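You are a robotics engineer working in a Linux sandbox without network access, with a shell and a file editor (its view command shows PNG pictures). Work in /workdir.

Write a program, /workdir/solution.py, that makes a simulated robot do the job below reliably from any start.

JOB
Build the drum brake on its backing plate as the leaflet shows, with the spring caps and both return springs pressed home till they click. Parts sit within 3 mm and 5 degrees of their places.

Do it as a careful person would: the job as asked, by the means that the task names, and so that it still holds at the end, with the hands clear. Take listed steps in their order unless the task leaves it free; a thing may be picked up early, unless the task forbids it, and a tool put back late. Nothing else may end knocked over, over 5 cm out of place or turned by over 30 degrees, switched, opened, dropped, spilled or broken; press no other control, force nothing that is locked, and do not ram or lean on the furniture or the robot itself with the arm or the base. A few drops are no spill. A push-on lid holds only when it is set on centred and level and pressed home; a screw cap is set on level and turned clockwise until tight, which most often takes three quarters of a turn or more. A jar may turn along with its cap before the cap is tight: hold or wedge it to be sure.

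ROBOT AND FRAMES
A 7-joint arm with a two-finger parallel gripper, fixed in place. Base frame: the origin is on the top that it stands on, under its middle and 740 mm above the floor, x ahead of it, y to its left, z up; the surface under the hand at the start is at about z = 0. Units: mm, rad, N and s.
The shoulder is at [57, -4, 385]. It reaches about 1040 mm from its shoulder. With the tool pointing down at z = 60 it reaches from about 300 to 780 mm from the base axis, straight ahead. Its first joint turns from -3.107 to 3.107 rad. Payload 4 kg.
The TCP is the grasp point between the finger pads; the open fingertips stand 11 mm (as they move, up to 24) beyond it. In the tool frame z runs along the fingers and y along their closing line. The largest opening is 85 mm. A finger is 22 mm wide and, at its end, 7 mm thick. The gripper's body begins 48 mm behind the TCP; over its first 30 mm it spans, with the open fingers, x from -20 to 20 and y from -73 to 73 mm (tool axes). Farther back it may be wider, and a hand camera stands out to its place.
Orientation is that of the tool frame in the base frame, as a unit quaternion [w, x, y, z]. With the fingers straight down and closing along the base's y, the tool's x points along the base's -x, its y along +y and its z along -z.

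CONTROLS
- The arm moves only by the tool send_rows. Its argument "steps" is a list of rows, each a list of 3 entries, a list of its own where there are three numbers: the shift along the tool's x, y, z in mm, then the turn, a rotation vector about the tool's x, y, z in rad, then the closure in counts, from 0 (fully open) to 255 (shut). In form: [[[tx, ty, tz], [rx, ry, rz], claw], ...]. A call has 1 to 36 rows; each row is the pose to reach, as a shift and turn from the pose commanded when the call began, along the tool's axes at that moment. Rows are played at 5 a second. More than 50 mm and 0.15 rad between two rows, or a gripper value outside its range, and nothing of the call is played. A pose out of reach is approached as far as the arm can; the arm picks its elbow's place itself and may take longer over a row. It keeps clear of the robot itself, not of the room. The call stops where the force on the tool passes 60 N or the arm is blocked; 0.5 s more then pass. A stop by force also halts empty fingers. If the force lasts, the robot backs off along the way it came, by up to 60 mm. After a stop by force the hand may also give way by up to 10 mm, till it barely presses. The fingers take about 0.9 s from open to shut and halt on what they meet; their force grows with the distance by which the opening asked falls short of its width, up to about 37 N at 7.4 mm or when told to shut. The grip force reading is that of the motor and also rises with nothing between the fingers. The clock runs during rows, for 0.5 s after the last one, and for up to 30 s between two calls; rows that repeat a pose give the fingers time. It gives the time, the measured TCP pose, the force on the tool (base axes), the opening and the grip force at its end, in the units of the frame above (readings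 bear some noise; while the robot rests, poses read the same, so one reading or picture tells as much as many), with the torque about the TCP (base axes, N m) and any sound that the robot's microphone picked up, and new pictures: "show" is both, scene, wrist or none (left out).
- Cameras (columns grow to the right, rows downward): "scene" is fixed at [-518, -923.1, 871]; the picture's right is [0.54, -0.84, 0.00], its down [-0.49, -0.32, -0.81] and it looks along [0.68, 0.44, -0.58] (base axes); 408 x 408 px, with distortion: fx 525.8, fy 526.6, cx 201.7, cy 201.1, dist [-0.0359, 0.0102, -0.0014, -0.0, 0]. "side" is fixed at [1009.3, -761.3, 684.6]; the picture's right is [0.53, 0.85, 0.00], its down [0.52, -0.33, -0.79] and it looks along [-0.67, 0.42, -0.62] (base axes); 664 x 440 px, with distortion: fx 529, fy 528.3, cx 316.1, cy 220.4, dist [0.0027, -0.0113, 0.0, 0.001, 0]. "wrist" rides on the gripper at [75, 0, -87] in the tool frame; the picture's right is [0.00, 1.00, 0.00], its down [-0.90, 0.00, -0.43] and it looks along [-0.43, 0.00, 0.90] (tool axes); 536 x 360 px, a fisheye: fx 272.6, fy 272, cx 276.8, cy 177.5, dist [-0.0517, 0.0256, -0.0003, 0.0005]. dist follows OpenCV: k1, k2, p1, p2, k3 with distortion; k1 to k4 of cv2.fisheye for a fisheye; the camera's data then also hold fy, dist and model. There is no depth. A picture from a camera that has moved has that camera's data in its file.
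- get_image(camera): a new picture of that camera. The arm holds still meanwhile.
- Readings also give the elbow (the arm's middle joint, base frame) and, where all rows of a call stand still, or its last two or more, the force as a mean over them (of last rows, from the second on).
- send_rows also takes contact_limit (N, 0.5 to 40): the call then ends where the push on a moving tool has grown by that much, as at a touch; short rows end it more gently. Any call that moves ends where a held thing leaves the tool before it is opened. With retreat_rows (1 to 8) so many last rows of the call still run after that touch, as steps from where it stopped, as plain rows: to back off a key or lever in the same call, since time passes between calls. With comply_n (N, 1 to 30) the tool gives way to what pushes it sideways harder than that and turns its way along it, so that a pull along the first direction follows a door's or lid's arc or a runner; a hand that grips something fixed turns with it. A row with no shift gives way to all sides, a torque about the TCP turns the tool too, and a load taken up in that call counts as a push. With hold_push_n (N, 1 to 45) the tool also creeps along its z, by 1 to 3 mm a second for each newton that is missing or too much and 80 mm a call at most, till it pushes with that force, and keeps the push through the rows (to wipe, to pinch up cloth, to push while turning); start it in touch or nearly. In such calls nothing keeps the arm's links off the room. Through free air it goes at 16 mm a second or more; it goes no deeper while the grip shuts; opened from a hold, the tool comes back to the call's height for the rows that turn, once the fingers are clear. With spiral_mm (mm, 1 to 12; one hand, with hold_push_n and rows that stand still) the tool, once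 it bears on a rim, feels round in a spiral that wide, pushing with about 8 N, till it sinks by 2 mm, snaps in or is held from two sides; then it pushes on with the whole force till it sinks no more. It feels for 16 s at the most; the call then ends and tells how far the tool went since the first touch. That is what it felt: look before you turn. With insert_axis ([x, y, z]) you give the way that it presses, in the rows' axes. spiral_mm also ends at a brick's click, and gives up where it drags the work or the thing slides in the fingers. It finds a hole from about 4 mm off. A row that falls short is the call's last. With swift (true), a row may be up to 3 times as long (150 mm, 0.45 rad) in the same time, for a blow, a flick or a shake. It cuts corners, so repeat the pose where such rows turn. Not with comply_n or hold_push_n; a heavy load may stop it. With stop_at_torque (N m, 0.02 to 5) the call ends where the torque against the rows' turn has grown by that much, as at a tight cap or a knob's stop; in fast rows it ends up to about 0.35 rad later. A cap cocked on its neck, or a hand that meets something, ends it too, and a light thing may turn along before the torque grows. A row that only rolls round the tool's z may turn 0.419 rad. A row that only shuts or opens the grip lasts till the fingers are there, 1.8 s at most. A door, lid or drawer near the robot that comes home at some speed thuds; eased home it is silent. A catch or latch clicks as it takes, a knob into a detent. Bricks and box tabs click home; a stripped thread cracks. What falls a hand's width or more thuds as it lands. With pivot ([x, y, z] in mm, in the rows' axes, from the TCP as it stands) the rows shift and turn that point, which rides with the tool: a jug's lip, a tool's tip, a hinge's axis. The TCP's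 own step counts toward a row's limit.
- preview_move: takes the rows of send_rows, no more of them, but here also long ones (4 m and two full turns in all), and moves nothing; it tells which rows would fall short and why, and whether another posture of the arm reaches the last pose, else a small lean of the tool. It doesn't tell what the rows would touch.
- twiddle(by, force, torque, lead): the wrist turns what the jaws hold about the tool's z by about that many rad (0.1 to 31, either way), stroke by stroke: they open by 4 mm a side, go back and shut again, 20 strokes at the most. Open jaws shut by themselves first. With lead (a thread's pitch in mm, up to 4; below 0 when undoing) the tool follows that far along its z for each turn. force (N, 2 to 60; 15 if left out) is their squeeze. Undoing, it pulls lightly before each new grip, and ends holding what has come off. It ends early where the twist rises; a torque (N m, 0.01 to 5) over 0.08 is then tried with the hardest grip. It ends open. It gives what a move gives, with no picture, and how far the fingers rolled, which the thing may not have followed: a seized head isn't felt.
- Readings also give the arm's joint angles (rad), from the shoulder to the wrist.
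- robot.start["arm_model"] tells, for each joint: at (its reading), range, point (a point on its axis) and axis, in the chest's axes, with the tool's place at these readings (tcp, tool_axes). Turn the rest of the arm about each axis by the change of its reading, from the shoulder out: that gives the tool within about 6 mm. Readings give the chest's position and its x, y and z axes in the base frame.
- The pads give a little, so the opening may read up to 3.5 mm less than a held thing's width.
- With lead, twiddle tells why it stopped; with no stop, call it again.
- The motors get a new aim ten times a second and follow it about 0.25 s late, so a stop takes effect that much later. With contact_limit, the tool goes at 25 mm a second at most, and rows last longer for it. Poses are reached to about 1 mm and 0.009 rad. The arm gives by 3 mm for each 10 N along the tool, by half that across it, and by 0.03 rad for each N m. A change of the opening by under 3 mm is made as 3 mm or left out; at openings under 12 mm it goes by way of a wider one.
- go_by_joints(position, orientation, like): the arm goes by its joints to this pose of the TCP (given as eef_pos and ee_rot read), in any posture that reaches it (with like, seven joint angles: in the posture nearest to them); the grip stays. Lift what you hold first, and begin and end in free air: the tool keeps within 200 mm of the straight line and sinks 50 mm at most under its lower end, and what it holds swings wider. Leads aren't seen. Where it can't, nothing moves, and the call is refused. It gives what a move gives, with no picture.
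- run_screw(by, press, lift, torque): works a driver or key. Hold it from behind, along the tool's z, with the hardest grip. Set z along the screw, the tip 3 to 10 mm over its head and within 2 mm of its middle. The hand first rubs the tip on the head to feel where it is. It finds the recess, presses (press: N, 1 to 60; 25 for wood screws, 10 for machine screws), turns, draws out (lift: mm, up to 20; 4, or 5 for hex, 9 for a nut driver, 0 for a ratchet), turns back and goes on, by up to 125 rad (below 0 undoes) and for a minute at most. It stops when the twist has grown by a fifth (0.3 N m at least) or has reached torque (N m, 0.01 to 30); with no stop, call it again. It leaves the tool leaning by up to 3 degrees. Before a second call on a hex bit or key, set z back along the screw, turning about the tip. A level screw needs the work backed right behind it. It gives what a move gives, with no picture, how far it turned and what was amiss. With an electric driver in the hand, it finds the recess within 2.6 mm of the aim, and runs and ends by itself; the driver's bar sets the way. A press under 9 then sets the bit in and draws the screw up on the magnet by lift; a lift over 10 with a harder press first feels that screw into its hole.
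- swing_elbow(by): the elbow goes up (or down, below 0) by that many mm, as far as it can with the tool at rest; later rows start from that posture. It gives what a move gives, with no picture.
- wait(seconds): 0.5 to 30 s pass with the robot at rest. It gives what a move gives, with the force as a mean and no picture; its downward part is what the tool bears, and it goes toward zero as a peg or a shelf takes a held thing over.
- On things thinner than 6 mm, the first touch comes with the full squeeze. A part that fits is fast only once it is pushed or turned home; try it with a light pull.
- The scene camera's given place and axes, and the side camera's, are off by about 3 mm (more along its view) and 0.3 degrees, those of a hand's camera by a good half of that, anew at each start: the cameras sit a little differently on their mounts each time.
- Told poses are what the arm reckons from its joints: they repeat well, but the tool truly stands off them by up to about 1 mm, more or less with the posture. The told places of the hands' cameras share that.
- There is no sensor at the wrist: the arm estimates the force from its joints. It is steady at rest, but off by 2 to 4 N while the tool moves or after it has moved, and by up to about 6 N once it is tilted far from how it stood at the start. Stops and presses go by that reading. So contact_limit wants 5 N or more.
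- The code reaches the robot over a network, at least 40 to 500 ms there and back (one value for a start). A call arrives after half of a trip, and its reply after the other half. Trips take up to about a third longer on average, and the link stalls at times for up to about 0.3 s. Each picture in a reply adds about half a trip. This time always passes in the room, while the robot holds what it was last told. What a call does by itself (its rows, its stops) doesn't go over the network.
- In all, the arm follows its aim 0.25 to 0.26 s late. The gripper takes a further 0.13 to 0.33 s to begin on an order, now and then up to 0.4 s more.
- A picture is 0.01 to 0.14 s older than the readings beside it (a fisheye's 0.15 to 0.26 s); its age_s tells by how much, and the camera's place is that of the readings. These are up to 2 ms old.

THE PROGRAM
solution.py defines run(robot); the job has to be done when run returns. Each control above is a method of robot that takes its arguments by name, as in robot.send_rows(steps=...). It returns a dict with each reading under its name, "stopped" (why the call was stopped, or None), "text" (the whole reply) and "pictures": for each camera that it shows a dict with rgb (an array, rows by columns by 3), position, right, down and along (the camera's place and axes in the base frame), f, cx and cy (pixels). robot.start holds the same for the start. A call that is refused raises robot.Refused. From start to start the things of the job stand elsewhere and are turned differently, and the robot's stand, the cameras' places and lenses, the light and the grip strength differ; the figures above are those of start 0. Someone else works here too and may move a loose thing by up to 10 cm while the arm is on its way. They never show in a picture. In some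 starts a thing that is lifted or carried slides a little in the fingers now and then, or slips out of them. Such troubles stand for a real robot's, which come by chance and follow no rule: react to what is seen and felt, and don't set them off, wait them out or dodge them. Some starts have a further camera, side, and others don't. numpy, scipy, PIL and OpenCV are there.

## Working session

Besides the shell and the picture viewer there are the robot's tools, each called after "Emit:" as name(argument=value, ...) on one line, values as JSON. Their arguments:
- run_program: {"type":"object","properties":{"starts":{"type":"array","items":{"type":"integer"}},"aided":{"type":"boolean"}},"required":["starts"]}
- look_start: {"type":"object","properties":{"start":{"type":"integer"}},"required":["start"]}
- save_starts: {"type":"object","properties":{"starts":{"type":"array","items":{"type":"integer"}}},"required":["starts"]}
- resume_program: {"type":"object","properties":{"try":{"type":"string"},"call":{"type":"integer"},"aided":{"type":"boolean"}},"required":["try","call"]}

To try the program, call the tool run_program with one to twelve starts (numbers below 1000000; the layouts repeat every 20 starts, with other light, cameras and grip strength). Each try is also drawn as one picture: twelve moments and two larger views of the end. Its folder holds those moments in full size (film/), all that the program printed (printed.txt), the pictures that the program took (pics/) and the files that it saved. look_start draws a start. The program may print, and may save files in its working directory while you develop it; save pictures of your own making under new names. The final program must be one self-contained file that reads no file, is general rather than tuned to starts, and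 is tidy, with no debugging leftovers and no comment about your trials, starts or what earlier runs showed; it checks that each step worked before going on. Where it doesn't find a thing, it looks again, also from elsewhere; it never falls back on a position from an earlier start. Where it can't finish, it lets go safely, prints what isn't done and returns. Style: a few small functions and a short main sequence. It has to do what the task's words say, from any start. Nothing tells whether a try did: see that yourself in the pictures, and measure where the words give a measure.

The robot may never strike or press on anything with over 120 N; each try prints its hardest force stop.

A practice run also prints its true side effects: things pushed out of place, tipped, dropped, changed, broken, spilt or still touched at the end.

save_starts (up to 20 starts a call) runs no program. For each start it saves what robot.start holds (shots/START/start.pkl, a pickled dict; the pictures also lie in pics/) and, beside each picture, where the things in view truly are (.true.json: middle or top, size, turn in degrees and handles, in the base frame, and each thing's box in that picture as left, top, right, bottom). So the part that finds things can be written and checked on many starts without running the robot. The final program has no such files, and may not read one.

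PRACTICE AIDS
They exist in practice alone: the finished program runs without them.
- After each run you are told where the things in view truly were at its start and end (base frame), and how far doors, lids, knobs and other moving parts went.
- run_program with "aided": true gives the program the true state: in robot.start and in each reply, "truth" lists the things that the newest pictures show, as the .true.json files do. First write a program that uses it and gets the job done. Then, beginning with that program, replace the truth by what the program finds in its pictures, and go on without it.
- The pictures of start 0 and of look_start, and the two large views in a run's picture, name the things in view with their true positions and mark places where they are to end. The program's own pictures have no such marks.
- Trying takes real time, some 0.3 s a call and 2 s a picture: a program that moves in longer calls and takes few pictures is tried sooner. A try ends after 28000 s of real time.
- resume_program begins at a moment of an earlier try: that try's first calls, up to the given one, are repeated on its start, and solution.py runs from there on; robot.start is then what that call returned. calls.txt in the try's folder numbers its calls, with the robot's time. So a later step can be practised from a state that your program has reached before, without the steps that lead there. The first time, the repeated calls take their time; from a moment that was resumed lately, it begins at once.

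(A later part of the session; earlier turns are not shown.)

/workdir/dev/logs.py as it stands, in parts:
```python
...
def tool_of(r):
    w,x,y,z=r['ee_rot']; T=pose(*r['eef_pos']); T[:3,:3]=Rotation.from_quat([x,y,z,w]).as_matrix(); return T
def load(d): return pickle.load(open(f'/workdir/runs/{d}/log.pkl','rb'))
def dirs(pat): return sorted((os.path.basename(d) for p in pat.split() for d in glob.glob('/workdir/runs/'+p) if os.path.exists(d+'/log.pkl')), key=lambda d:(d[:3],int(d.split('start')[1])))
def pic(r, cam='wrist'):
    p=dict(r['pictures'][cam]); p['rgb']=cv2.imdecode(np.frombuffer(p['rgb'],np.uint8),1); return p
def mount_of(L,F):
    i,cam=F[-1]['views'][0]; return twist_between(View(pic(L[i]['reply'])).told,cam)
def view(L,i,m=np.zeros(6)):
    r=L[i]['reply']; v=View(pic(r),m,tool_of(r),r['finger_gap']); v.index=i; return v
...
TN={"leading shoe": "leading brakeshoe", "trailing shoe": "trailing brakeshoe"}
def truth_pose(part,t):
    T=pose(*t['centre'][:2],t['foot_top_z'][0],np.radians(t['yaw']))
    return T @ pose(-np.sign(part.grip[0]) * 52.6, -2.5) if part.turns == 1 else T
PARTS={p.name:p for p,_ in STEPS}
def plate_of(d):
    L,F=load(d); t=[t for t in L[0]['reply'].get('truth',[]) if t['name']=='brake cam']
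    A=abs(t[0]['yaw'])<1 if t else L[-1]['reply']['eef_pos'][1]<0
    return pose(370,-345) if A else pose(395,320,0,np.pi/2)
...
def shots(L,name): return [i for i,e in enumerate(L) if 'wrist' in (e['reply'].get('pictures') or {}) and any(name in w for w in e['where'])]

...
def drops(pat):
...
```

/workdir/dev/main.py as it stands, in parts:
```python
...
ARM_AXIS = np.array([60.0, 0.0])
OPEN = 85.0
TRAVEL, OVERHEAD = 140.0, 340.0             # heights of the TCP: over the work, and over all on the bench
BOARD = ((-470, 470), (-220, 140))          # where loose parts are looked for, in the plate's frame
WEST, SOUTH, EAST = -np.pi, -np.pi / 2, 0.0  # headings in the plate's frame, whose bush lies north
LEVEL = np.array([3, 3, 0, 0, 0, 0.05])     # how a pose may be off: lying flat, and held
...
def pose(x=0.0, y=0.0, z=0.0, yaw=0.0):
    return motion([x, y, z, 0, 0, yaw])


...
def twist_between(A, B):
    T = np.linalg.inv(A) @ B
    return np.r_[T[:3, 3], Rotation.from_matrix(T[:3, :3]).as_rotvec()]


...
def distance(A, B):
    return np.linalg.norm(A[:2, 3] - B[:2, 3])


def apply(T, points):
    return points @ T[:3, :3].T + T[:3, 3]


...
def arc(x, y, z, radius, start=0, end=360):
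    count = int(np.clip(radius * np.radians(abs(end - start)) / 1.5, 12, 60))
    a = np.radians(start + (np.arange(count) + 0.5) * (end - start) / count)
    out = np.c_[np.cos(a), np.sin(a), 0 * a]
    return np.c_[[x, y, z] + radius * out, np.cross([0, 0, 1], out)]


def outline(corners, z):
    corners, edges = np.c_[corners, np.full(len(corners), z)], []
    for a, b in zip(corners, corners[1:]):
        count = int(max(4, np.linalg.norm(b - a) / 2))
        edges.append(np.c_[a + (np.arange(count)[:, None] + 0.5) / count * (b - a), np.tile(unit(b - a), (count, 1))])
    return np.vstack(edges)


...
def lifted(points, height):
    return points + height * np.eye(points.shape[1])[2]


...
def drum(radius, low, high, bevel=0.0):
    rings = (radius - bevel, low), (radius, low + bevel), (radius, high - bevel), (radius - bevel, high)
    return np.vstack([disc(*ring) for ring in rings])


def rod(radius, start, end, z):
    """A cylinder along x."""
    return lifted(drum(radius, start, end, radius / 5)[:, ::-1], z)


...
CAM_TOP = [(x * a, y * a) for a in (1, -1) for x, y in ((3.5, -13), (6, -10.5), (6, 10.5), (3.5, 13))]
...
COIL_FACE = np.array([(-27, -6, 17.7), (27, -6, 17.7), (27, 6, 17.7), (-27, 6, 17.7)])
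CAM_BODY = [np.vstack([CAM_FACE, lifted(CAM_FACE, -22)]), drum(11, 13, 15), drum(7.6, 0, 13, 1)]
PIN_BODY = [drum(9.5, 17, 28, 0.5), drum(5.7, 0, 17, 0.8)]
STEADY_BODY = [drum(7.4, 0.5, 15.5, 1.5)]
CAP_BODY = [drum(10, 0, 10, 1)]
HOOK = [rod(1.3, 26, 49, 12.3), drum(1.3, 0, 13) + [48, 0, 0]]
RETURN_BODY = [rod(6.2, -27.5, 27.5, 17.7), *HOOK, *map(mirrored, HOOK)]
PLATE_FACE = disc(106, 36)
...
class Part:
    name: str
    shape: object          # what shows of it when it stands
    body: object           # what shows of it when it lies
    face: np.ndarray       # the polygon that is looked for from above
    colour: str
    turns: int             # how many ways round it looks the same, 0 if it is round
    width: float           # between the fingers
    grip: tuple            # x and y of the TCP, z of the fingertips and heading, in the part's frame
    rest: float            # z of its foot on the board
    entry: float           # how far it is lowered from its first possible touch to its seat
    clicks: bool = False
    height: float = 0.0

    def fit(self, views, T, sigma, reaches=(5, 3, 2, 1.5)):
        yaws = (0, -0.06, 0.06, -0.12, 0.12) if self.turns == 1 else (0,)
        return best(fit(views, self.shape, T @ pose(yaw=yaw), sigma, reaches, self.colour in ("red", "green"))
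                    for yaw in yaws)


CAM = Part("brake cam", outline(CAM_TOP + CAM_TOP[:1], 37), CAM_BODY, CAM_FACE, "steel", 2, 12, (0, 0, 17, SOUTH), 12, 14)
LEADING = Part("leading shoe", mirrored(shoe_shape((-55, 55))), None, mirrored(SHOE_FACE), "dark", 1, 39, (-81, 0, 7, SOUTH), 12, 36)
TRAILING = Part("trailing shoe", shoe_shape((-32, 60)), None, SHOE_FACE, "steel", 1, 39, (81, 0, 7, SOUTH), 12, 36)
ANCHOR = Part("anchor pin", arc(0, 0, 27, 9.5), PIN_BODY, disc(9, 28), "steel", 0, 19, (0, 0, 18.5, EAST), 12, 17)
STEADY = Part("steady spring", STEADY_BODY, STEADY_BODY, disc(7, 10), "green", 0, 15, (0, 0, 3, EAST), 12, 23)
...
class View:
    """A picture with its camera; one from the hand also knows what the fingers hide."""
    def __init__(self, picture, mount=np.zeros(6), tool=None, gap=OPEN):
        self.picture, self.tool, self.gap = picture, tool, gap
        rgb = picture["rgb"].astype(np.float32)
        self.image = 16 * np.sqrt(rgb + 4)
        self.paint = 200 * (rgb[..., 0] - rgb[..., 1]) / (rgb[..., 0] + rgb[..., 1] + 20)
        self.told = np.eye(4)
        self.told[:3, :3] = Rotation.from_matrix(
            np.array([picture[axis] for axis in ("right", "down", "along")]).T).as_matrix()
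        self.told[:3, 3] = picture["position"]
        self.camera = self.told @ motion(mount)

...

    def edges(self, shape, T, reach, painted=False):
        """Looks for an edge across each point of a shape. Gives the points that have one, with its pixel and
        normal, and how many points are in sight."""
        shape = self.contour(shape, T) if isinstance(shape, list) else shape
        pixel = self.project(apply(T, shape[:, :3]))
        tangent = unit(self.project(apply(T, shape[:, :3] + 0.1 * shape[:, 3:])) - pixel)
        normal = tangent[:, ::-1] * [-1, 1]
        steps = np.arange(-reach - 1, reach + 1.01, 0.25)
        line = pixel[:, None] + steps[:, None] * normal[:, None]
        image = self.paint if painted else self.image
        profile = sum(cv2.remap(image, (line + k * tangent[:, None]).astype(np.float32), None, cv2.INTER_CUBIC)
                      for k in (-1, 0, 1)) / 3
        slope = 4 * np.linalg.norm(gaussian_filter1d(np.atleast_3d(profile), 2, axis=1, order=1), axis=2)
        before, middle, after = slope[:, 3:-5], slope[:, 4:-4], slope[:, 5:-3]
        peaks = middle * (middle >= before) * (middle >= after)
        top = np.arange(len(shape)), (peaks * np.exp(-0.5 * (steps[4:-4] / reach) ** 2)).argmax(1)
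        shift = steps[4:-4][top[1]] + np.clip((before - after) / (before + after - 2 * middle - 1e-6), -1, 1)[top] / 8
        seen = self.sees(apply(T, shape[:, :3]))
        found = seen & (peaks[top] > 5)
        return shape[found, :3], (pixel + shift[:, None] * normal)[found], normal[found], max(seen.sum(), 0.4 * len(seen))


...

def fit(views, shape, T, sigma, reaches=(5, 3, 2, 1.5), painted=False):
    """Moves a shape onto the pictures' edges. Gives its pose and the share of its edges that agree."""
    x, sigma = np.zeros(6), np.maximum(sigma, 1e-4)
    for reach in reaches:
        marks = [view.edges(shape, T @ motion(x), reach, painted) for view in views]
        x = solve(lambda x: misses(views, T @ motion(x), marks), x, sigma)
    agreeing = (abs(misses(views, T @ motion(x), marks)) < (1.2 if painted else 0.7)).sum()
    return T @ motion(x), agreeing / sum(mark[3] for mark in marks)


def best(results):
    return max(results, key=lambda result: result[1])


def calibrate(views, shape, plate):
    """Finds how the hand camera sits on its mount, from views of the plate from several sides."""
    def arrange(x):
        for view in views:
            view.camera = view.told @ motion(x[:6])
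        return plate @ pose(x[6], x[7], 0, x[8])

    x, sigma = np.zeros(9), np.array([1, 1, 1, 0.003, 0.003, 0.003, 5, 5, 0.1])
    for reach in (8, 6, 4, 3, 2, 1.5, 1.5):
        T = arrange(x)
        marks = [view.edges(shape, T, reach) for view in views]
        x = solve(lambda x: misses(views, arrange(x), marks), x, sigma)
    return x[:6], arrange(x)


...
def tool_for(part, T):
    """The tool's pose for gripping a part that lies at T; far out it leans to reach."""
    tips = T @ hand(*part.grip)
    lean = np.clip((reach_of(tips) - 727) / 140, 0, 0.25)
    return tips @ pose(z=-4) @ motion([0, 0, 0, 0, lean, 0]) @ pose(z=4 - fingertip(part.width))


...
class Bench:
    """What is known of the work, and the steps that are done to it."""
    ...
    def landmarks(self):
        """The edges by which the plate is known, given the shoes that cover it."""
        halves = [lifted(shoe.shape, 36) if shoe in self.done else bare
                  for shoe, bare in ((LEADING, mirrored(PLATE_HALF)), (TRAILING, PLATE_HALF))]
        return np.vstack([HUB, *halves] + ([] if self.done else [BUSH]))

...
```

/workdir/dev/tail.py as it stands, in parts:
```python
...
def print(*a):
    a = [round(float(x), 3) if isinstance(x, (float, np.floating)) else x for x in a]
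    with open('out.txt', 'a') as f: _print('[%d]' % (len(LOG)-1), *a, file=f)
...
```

View /workdir/pics/a0.png

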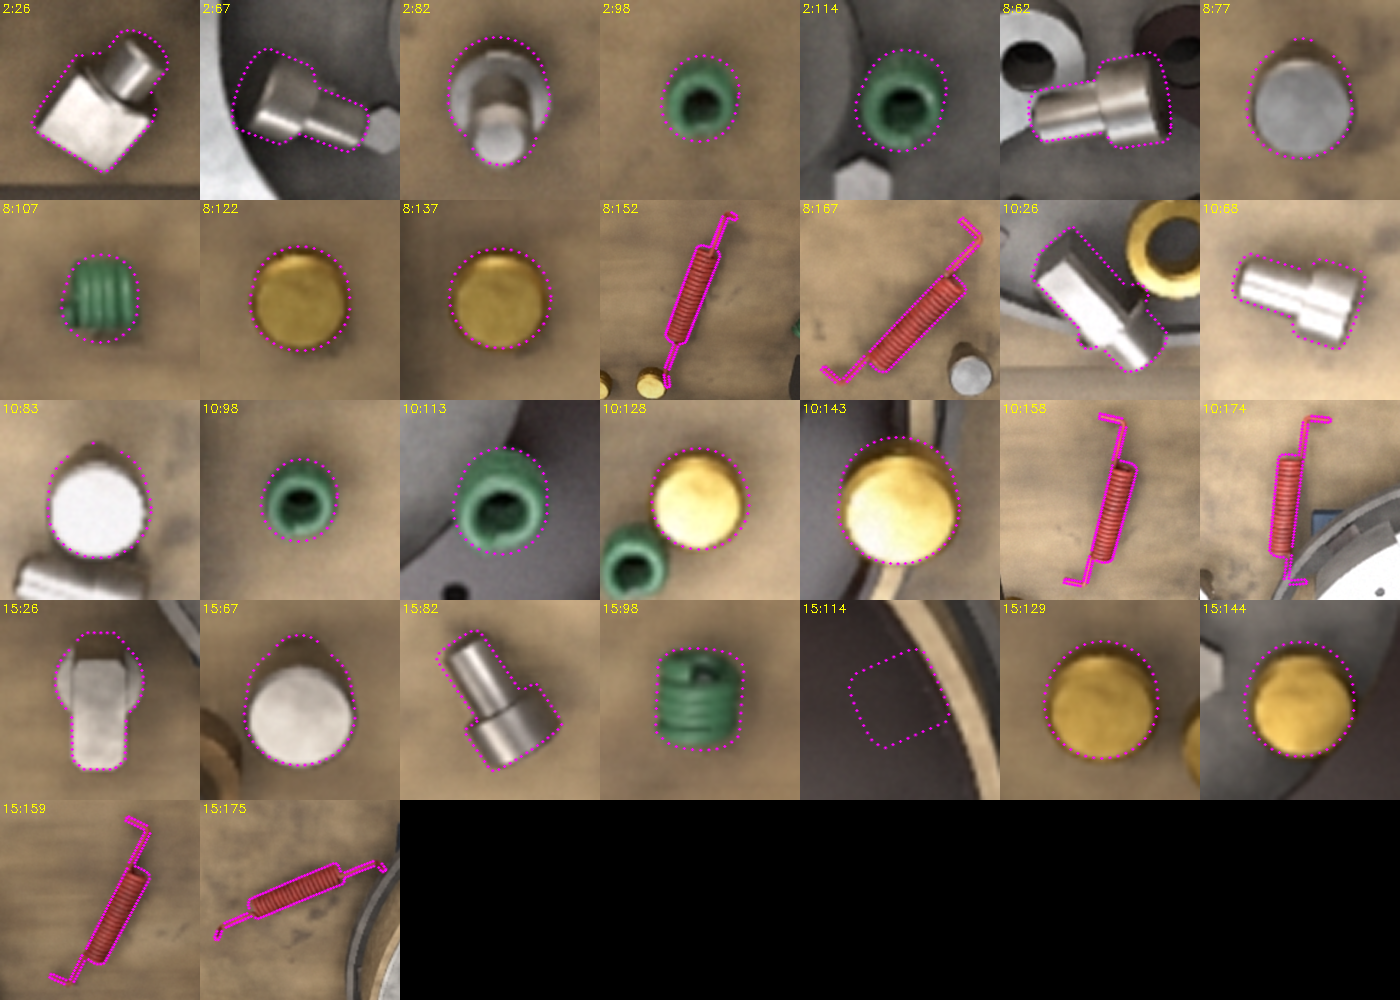

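```bash
cd /workdir/dev; cat > t8.py <<'EOF'
from logs import *
res={(r[0],r[1]):r[2] for r in pickle.load(open('drops.pkl','rb'))}
D=[(tag,p,vs,res[tag,p.name]) for tag,p,vs,t in drops('011*') if p.body is not None and tag not in ('15:114','8:107')]
def camtop(w,l,c): return np.c_[[(x*a,y*a) for a in (1,-1) for x,y in ((w-c,-l),(w,c-l),(w,l-c),(w-c,l))],np.full(8,37)]
MK={'brake cam':(lambda w,l,c,zb,rc,zc,rs,b,z0:[np.vstack([camtop(w,l,c),lifted(camtop(w,l,c),zb-37)]),drum(rc,zc,zb),drum(rs,z0,zc,b)],[6,13,2.5,15,11,13,7.6,1,0]),
'anchor pin':(lambda R,z,b,r,c,z0:[drum(R,z,28,b),drum(r,z0,z,c)],[9.5,17,.5,5.7,.8,0]),
'steady spring':(lambda R,h,b:[drum(R,8-h,8+h,b)],[7.4,7.5,1.5]),
'spring cap':(lambda R,h,b:[drum(R,0,h,b)],[10,10,1]),
'return spring':(lambda R,l,z,r,x,z0:[rod(R,-l,l,17.7)]+[f(s) for s in (rod(r,26,x+1,z),drum(r,z0,z+.7)+[x,0,0]) for f in (lambda s:s,mirrored)],[6.2,27.5,12.3,1.3,48,0])}
for n,(mk,x) in MK.items():
    x=np.array(x,float); S=[[p,vs,T] for _,p,vs,T in D if p.name==n]
    def ev(x,upd=False):
        r=[fit(vs,mk(*x),T,np.array([2,2,2,.05,.05,.05]),(2,1.5),p.colour in('red','green')) for p,vs,T in S]
        if upd:
            for s,(T,_) in zip(S,r): s[2]=T
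        return np.mean([s for _,s in r])
    b=ev(x,True); b=ev(x,True); print(n,x,b)
    for step in (.8,.8,.4,.4,.2):
        for i in range(len(x)):
            for sg in (1,-1):
                y=x.copy(); y[i]+=sg*step; s=ev(y)
                if s>b+.003: b,x=s,y; break
        b=ev(x,True)
    print('   ',x,b)
EOF
python t8.py
```

```text
brake cam [ 6.  13.   2.5 15.  11.  13.   7.6  1.   0. ] 0.7272457408363447
    [ 6.  13.   2.5 15.  11.  13.   6.8  1.4  0. ] 0.7836363499335369
anchor pin [ 9.5 17.   0.5  5.7  0.8  0. ] 0.6776102146624481
    [ 9.3 17.   0.9  4.9  1.4  0. ] 0.7368207759670387
steady spring [7.4 7.5 1.5] 0.8101403606244993
    [7.  6.9 1.5] 0.9148428369415841
spring cap [10. 10.  1.] 0.8229747796829813
    [10.  10.2  1. ] 0.827128858085286
return spring [ 6.2 27.5 12.3  1.3 48.   0. ] 0.8903632911034459
    [ 5.8 25.9 12.3  1.3 48.   0. ] 0.9428119237259621
```

```bash
cd /workdir/dev; sed -i 's/drum(7.6, 0, 13, 1)/drum(7, 0, 13, 1.2)/; s/PIN_BODY = .*/PIN_BODY = [drum(9.4, 17, 28, 0.9), drum(5.2, 0, 17, 1.2)]/; s/STEADY_BODY = \[.*/STEADY_BODY = [drum(7, 1, 15, 1.5)]/; s/rod(6.2, -27.5, 27.5, 17.7)/rod(5.9, -26.2, 26.2, 17.7)/; s/HOOK = \[rod(1.3, 26, 49/HOOK = [rod(1.3, 25, 49/' main.py
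cat > mkset.py <<'EOF'
from logs import *
S=[]
for d in dirs('007* 008* 009* 010*'):
    L,F=load(d); m=mount_of(L,F)
    if d=='010_start22': L=L[:110]
    for i,e in enumerate(L):
        r=e['reply']
        if 'wrist' not in (r.get('pictures') or {}) or not e['part'] or 'ee_rot' not in r: continue
        if any('survey' in w for w in e['where']): continue
        p=PARTS[e['part']]; ts=[t for t in r['truth'] if t['name']==TN.get(p.name,p.name)]
        t=min(ts,key=lambda t:np.linalg.norm(np.array(t['centre'][:2])-r['eef_pos'][:2]))
        if t['tilt']>4 or abs(r['finger_gap']-p.width)<3 : continue
        T=truth_pose(p,t)
        if distance(T@pose(*p.grip[:2]),tool_of(r))>15: continue
        h=r['eef_pos'][2]-tool_for(p,T)[2,3]
        kind='placed' if T[2,3]>25 else 'hover' if h>20 else 'at'
        S.append((d,i,p.name,kind,T,dict(r,truth=None,text=None),m,plate_of(d)))
pickle.dump(S,open('set.pkl','wb')); print(len(S))
EOF
python mkset.py
cat > t9.py <<'EOF'
from logs import *
S=pickle.load(open('set.pkl','rb')); rng=np.random.default_rng(1)
V={'brake cam':{'top':(CAM.shape,0),'body':(CAM_BODY[:2],0)},
'anchor pin':{'top':(ANCHOR.shape,0),'top9':(arc(0,0,27.6,9.1),0),'body':(PIN_BODY[:1],0)},
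'steady spring':{'bodyP':(STEADY_BODY,1),'body':(STEADY_BODY,0),'hole':(arc(0,0,13.5,3.6),0)},
'spring cap':{'body':(CAP_BODY,0),'top':(arc(0,0,8.6,10),0)},
'return spring':{'bodyP':(RETURN_BODY,1),'nohook':([RETURN_BODY[k] for k in (0,1,3)],1)}}
for n,vs in V.items():
    for vn,(shape,pt) in vs.items():
        out=f'{n:14s}{vn:7s}'
        for kind in ('hover','at','placed'):
            E=[];N=[]
            for d,i,pn,k,T,r,m,P in S:
                if pn!=n or k!=kind: continue
                v=View(pic(r),m,tool_of(r),r['finger_gap'])
                R,s=fit([v],shape,T@pose(*rng.normal(0,.7,2)),LEVEL,painted=pt); e=apply(np.linalg.inv(P),R[:3,3])-apply(np.linalg.inv(P),T[:3,3]); E.append((*e[:2],s))
                a=rng.uniform(0,6.28); N.append(fit([v],shape,T@pose(26*np.cos(a),26*np.sin(a)),LEVEL,painted=pt)[1])
            E=np.array(E); out+='| %5.2f %5.2f max %.1f s %.2f %.2f nul %.2f %.2f'%(*E[:,:2].mean(0),np.linalg.norm(E[:,:2],axis=1).max(),E[:,2].min(),np.median(E[:,2]),np.median(N),max(N))
        print(out)
EOF
python t9.py
```

```text
796
brake cam     top    | -0.22 -0.12 max 2.1 s 0.52 0.80 nul 0.11 0.39| -0.33 -0.25 max 3.6 s 0.30 0.89 nul 0.17 0.35|  0.03  0.17 max 2.3 s 0.36 0.73 nul 0.22 0.36
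brake cam     body   | -0.13  0.01 max 2.3 s 0.47 0.88 nul 0.15 0.38| -0.15  0.00 max 2.3 s 0.45 0.82 nul 0.12 0.29|  0.04  0.53 max 2.1 s 0.29 0.68 nul 0.23 0.36
anchor pin    top    | -0.10 -0.17 max 1.9 s 0.77 0.95 nul 0.13 0.30| -0.13 -0.17 max 1.9 s 0.36 0.97 nul 0.17 0.35| -0.07 -0.20 max 2.3 s 0.38 0.79 nul 0.21 0.59
anchor pin    top9   |  0.19 -0.20 max 2.2 s 0.08 0.61 nul 0.13 0.39|  0.35 -0.16 max 1.9 s 0.03 0.76 nul 0.16 0.40|  0.05 -0.23 max 2.5 s 0.00 0.66 nul 0.21 0.42
anchor pin    body   | -0.13 -0.16 max 1.8 s 0.61 0.90 nul 0.14 0.34|  0.11 -0.17 max 1.7 s 0.43 0.76 nul 0.15 0.40|  0.19 -0.23 max 1.9 s 0.54 0.75 nul 0.23 0.48
steady spring bodyP  |  0.24 -0.24 max 2.1 s 0.79 0.82 nul 0.00 0.00|  0.53  0.00 max 2.3 s 0.64 0.77 nul 0.00 0.13| -0.12  0.10 max 2.0 s 0.21 0.69 nul 0.00 0.35
steady spring body   |  0.17 -0.16 max 2.0 s 0.64 0.79 nul 0.00 0.29|  0.78 -0.03 max 2.5 s 0.36 0.61 nul 0.12 0.41|  0.43  0.02 max 2.1 s 0.44 0.70 nul 0.23 0.48
steady spring hole   | -0.09 -0.36 max 1.4 s 0.33 0.93 nul 0.00 0.50| -0.21 -0.26 max 2.3 s 0.47 0.80 nul 0.07 0.50|  0.62 -0.07 max 4.0 s 0.33 0.60 nul 0.33 0.73
spring cap    body   | -0.03 -0.26 max 1.6 s 0.72 0.93 nul 0.12 0.38|  0.03 -0.08 max 1.3 s 0.38 0.86 nul 0.14 0.42| -0.19 -0.17 max 2.5 s 0.34 0.83 nul 0.24 0.45
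spring cap    top    | -0.07 -0.28 max 1.5 s 0.83 0.98 nul 0.12 0.29| -0.04 -0.04 max 1.7 s 0.37 0.80 nul 0.16 0.32|  0.09 -0.19 max 1.7 s 0.20 0.93 nul 0.24 0.39
return spring bodyP  | -0.24 -0.07 max 2.3 s 0.84 0.91 nul 0.19 0.46| -0.15  0.10 max 1.6 s 0.83 0.89 nul 0.02 0.39| -0.18  0.07 max 2.5 s 0.67 0.80 nul 0.05 0.36
return spring nohook | -0.23 -0.02 max 2.2 s 0.91 0.97 nul 0.00 0.45| -0.15  0.10 max 1.6 s 0.84 0.90 nul 0.00 0.41| -0.14  0.02 max 2.5 s 0.69 0.88 nul 0.06 0.36
```

```bash
cd /workdir/dev; python - <<'EOF'
s=open('t9.py').read()
a=s.index("V={"); b=s.index("for n,vs in V")
s=s[:a]+'''V={'brake cam':{'full':(CAM_BODY,0),'mix.5':(CAM_BODY,1)},
'anchor pin':{'full':(PIN_BODY,0),'mix.5':(PIN_BODY,1)},
'steady spring':{'mix1':(STEADY_BODY,1),'mix.5':(STEADY_BODY,.5),'big':([drum(7.3,1,15,1.5)],.7)},
'spring cap':{'mix1':(CAP_BODY,1)},
'return spring':{'mix1':(RETURN_BODY,1),'mix.5':(RETURN_BODY,.5)}}
'''+s[b:]
s=s.replace("r['finger_gap'])\n","r['finger_gap']); v.paint=np.dstack([v.paint,pt*v.image/np.sqrt(3)])\n")
open('t9b.py','w').write(s)
EOF
python t9b.py
```

```text
brake cam     full   | -0.13  0.12 max 2.4 s 0.73 0.90 nul 0.15 0.38| -0.32  0.17 max 3.3 s 0.42 0.81 nul 0.15 0.40| -0.00  0.53 max 2.1 s 0.34 0.66 nul 0.21 0.30
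brake cam     mix.5  | -0.13  0.02 max 2.3 s 0.56 0.93 nul 0.16 0.28| -0.15  0.17 max 2.3 s 0.81 0.92 nul 0.16 0.26|  0.06  0.55 max 2.0 s 0.55 0.78 nul 0.24 0.54
anchor pin    full   | -0.27 -0.15 max 1.6 s 0.59 0.76 nul 0.13 0.33|  0.02 -0.20 max 1.6 s 0.34 0.70 nul 0.15 0.40|  0.03 -0.23 max 1.9 s 0.41 0.64 nul 0.22 0.47
anchor pin    mix.5  | -0.27 -0.16 max 1.7 s 0.66 0.79 nul 0.16 0.36|  0.03 -0.18 max 1.6 s 0.68 0.76 nul 0.15 0.44|  0.00 -0.24 max 2.0 s 0.50 0.72 nul 0.26 0.46
steady spring mix1   |  0.24 -0.23 max 2.1 s 0.79 0.85 nul 0.00 0.32|  0.65 -0.09 max 2.4 s 0.70 0.82 nul 0.00 0.29|  0.43  0.05 max 2.2 s 0.72 0.89 nul 0.24 0.53
steady spring mix.5  |  0.25 -0.24 max 2.1 s 0.79 0.85 nul 0.00 0.16|  0.59 -0.05 max 2.3 s 0.64 0.78 nul 0.00 0.12|  0.38  0.14 max 2.1 s 0.52 0.77 nul 0.18 0.40
steady spring big    |  0.40 -0.25 max 2.3 s 0.76 0.83 nul 0.00 0.19|  0.78 -0.07 max 2.6 s 0.65 0.79 nul 0.00 0.17|  0.44  0.06 max 2.3 s 0.67 0.92 nul 0.19 0.78
spring cap    mix1   | -0.13 -0.27 max 2.1 s 0.53 0.94 nul 0.11 0.30|  0.14 -0.05 max 1.9 s 0.74 0.91 nul 0.12 0.50|  0.11 -0.17 max 2.0 s 0.80 0.93 nul 0.22 0.47
return spring mix1   | -0.25 -0.04 max 2.2 s 0.86 0.92 nul 0.07 0.46| -0.17 -0.05 max 1.6 s 0.86 0.92 nul 0.21 0.48| -0.05 -0.07 max 2.0 s 0.76 0.88 nul 0.25 0.45
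return spring mix.5  | -0.24 -0.09 max 2.3 s 0.86 0.91 nul 0.13 0.45| -0.16  0.04 max 1.6 s 0.86 0.90 nul 0.15 0.43| -0.13 -0.01 max 2.5 s 0.68 0.83 nul 0.23 0.32
```

```bash
cd /workdir/dev; python - <<'EOF'
s=open('main.py').read()
s=s.replace('''        self.image = 16 * np.sqrt(rgb + 4)
        self.paint = 200 * (rgb[..., 0] - rgb[..., 1]) / (rgb[..., 0] + rgb[..., 1] + 20)
''','''        redness = (rgb[..., 0] - rgb[..., 1]) / (rgb[..., 0] + rgb[..., 1] + 20)
        self.image = np.dstack([9 * np.sqrt(rgb + 4), 200 * redness])
''')
s=s.replace("def edges(self, shape, T, reach, painted=False):","def edges(self, shape, T, reach):")
s=s.replace('''        image = self.paint if painted else self.image
        profile = sum(cv2.remap(image,''','''        profile = sum(cv2.remap(self.image,''').replace("np.atleast_3d(profile)","profile")
s=s.replace("reaches=(5, 3, 2, 1.5), painted=False):","reaches=(5, 3, 2, 1.5)):").replace("reach, painted) for view","reach) for view")
s=s.replace("< (1.2 if painted else 0.7)).sum()","< TOL).sum()").replace("OPEN = 85.0\n","OPEN = 85.0\nTOL = 1.0\n")
s=s.replace('''        return best(fit(views, self.shape, T @ pose(yaw=yaw), sigma, reaches, self.colour in ("red", "green"))
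                    for yaw in yaws)''','''        return best(fit(views, self.shape, T @ pose(yaw=yaw), sigma, reaches) for yaw in yaws)''')
s=s.replace("    body: object           # what shows of it when it lies\n","").replace("    shape: object          # what shows of it when it stands","    shape: object")
s=s.replace("outline(CAM_TOP + CAM_TOP[:1], 37), CAM_BODY","CAM_BODY").replace("), None, mirrored","), mirrored").replace("), None, SHOE","), SHOE").replace("arc(0, 0, 27, 9.5), PIN_BODY","PIN_BODY")
for k in ("STEADY","CAP","RETURN"): s=s.replace(f"{k}_BODY, {k}_BODY",f"{k}_BODY")
open('main.py','w').write(s)
EOF
cat > t9.py <<'EOF'
from logs import *
S=pickle.load(open('set.pkl','rb')); rng=np.random.default_rng(1)
for n,p in PARTS.items():
        out=f'{n:14s}'
        for kind in ('hover','at','placed'):
            E=[];N=[]
            for d,i,pn,k,T,r,m,P in S:
                if pn!=n or k!=kind: continue
                v=View(pic(r),m,tool_of(r),r['finger_gap'])
                R,s=p.fit([v],T@pose(*rng.normal(0,.7,2)),LEVEL); e=apply(np.linalg.inv(P),R[:3,3])-apply(np.linalg.inv(P),T[:3,3]); E.append((*e[:2],s))
                a=rng.uniform(0,6.28); N.append(p.fit([v],T@pose(26*np.cos(a),26*np.sin(a)),LEVEL)[1])
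            E=np.array(E); out+='| %5.2f %5.2f max %.1f s %.2f %.2f nul %.2f %.2f'%(*E[:,:2].mean(0),np.linalg.norm(E[:,:2],axis=1).max(),E[:,2].min(),np.median(E[:,2]),np.median(N),max(N))
        print(out)
b=Bench.__new__(Bench); b.done=[]
for d in dirs('008* 010*'):
    L,F=load(d); m=mount_of(L,F); P=plate_of(d); idx=shots(L,'find_plate')[1:4]
    vs=[view(L,i) for i in idx]; m2,T=calibrate(vs,b.landmarks(),P@pose(2,1,0,.02))
    b.done=[CAM,LEADING,TRAILING]; sc=[fit([view(L,i,m2)],b.landmarks(),T,LEVEL,(3,2,1.5))[1] for i in shots(L,'place')[3:]] or [0]
    nul=[fit([view(L,i,m2)],b.landmarks(),T@pose(25,10),LEVEL,(3,2,1.5))[1] for i in shots(L,'place')[3:]] or [0]; b.done=[]
    print(d,(m2-m)*[1,1,1,1e3,1e3,1e3],twist_between(P,T)[[0,1,5]],'%.2f %.2f nul %.2f'%(fit(vs,b.landmarks(),T,LEVEL)[1],min(sc),max(nul)))
EOF
python t9.py
```

```text
brake cam     | -0.14  0.13 max 2.4 s 0.76 0.92 nul 0.15 0.30| -0.32  0.15 max 3.3 s 0.45 0.90 nul 0.17 0.42|  0.01  0.55 max 2.1 s 0.49 0.73 nul 0.19 0.33
leading shoe  |  0.18 -0.65 max 3.2 s 0.81 0.90 nul 0.10 0.19|  0.15 -0.57 max 3.0 s 0.72 0.85 nul 0.08 0.14| -0.10 -0.45 max 3.0 s 0.77 0.88 nul 0.15 0.20
trailing shoe | -0.25  0.31 max 2.3 s 0.83 0.98 nul 0.10 0.16| -0.31  0.16 max 2.3 s 0.86 0.93 nul 0.08 0.16| -0.01 -0.16 max 1.8 s 0.84 0.95 nul 0.16 0.23
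anchor pin    | -0.27 -0.15 max 1.7 s 0.59 0.77 nul 0.10 0.38|  0.03 -0.18 max 1.6 s 0.60 0.73 nul 0.14 0.48|  0.02 -0.23 max 1.9 s 0.39 0.70 nul 0.22 0.50
steady spring |  0.24 -0.23 max 2.1 s 0.79 0.85 nul 0.00 0.19|  0.66 -0.09 max 2.4 s 0.61 0.78 nul 0.00 0.17|  0.42  0.05 max 2.2 s 0.55 0.81 nul 0.19 0.53
spring cap    | -0.04 -0.27 max 1.6 s 0.69 0.93 nul 0.09 0.27|  0.14 -0.05 max 1.9 s 0.59 0.87 nul 0.11 0.28| -0.05 -0.16 max 3.3 s 0.60 0.90 nul 0.21 0.42
return spring | -0.25 -0.04 max 2.2 s 0.85 0.90 nul 0.05 0.47| -0.17 -0.05 max 1.6 s 0.84 0.89 nul 0.17 0.45| -0.04 -0.07 max 1.8 s 0.71 0.84 nul 0.23 0.46
008_start2 [-0.03  0.11  0.07  0.55  0.11 -0.07] [-0.53  0.15 -0.  ] 0.83 0.32 nul 0.20
008_start3 [-0.01  0.02  0.02  0.09  0.06  0.04] [-0.28 -0.02 -0.  ] 0.91 0.41 nul 0.24
008_start4 [ 0.04  0.02  0.03  0.15 -0.16 -0.11] [-0.73 -0.62  0.  ] 0.89 0.36 nul 0.25
008_start5 [ 0.07 -0.    0.11  0.07 -0.29 -0.21] [0.04 0.21 0.  ] 0.83 0.31 nul 0.21
008_start6 [0.   0.03 0.03 0.17 0.01 0.03] [-0.22  0.37 -0.  ] 0.92 0.38 nul 0.24
008_start7 [-0.01  0.04  0.06  0.24  0.05  0.01] [-0.35  0.1  -0.  ] 0.87 0.31 nul 0.21
008_start8 [ 0.   -0.02  0.01 -0.08  0.    0.02] [-0.51 -0.06 -0.  ] 0.88 0.36 nul 0.24
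008_start10 [ 0.01 -0.01  0.05 -0.03 -0.05 -0.08] [-0.08 -0.24 -0.  ] 0.88 0.36 nul 0.24
008_start11 [ 0.03 -0.03  0.06 -0.12 -0.12 -0.13] [-0.01  0.35 -0.  ] 0.85 0.32 nul 0.20
008_start12 [ 0.03 -0.01  0.05 -0.   -0.15 -0.06] [ 0.28  0.58 -0.  ] 0.90 0.36 nul 0.25
010_start15 [-0.02 -0.01  0.   -0.05  0.08  0.03] [-0.8  -0.13  0.  ] 0.88 0.42 nul 0.18
010_start16 [-0.01 -0.03 -0.   -0.12  0.05  0.02] [1.06 0.39 0.  ] 0.89 0.44 nul 0.17
010_start17 [ 0.01 -0.02 -0.   -0.12 -0.07 -0.08] [-0.44 -0.75 -0.  ] 0.89 0.39 nul 0.18
010_start18 [-0.01 -0.01 -0.   -0.04  0.03 -0.04] [ 0.63  0.47 -0.  ] 0.90 0.49 nul 0.18
010_start19 [ 0.02 -0.02 -0.03 -0.24 -0.07 -0.05] [-0.25 -0.04  0.  ] 0.76 0.38 nul 0.16
010_start20 [ 0.03 -0.07 -0.03 -0.39 -0.13 -0.08] [-0.02 -0.18  0.  ] 0.82 0.61 nul 0.15
010_start21 [ 0.04 -0.02 -0.05 -0.31 -0.15 -0.18] [ 0.96 -1.66 -0.  ] 0.76 0.69 nul 0.16
010_start22 [ 0.01 -0.02 -0.01 -0.14 -0.05 -0.05] [ 0.02 -0.32 -0.  ] 0.90 0.48 nul 0.18
010_start23 [ 0.03 -0.07 -0.02 -0.38 -0.12 -0.12] [-0.52  0.19 -0.  ] 0.79 0.00 nul 0.00
010_start24 [ 0.    0.02 -0.    0.08 -0.   -0.04] [-0.57 -0.71 -0.  ] 0.91 0.42 nul 0.18
010_start25 [ 0.02 -0.02  0.   -0.1  -0.08 -0.06] [1.23 0.29 0.01] 0.87 0.39 nul 0.19
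010_start34 [ 0.08 -0.13 -0.07 -0.78 -0.3  -0.19] [-0.24 -0.55  0.  ] 0.78 0.00 nul 0.00
```

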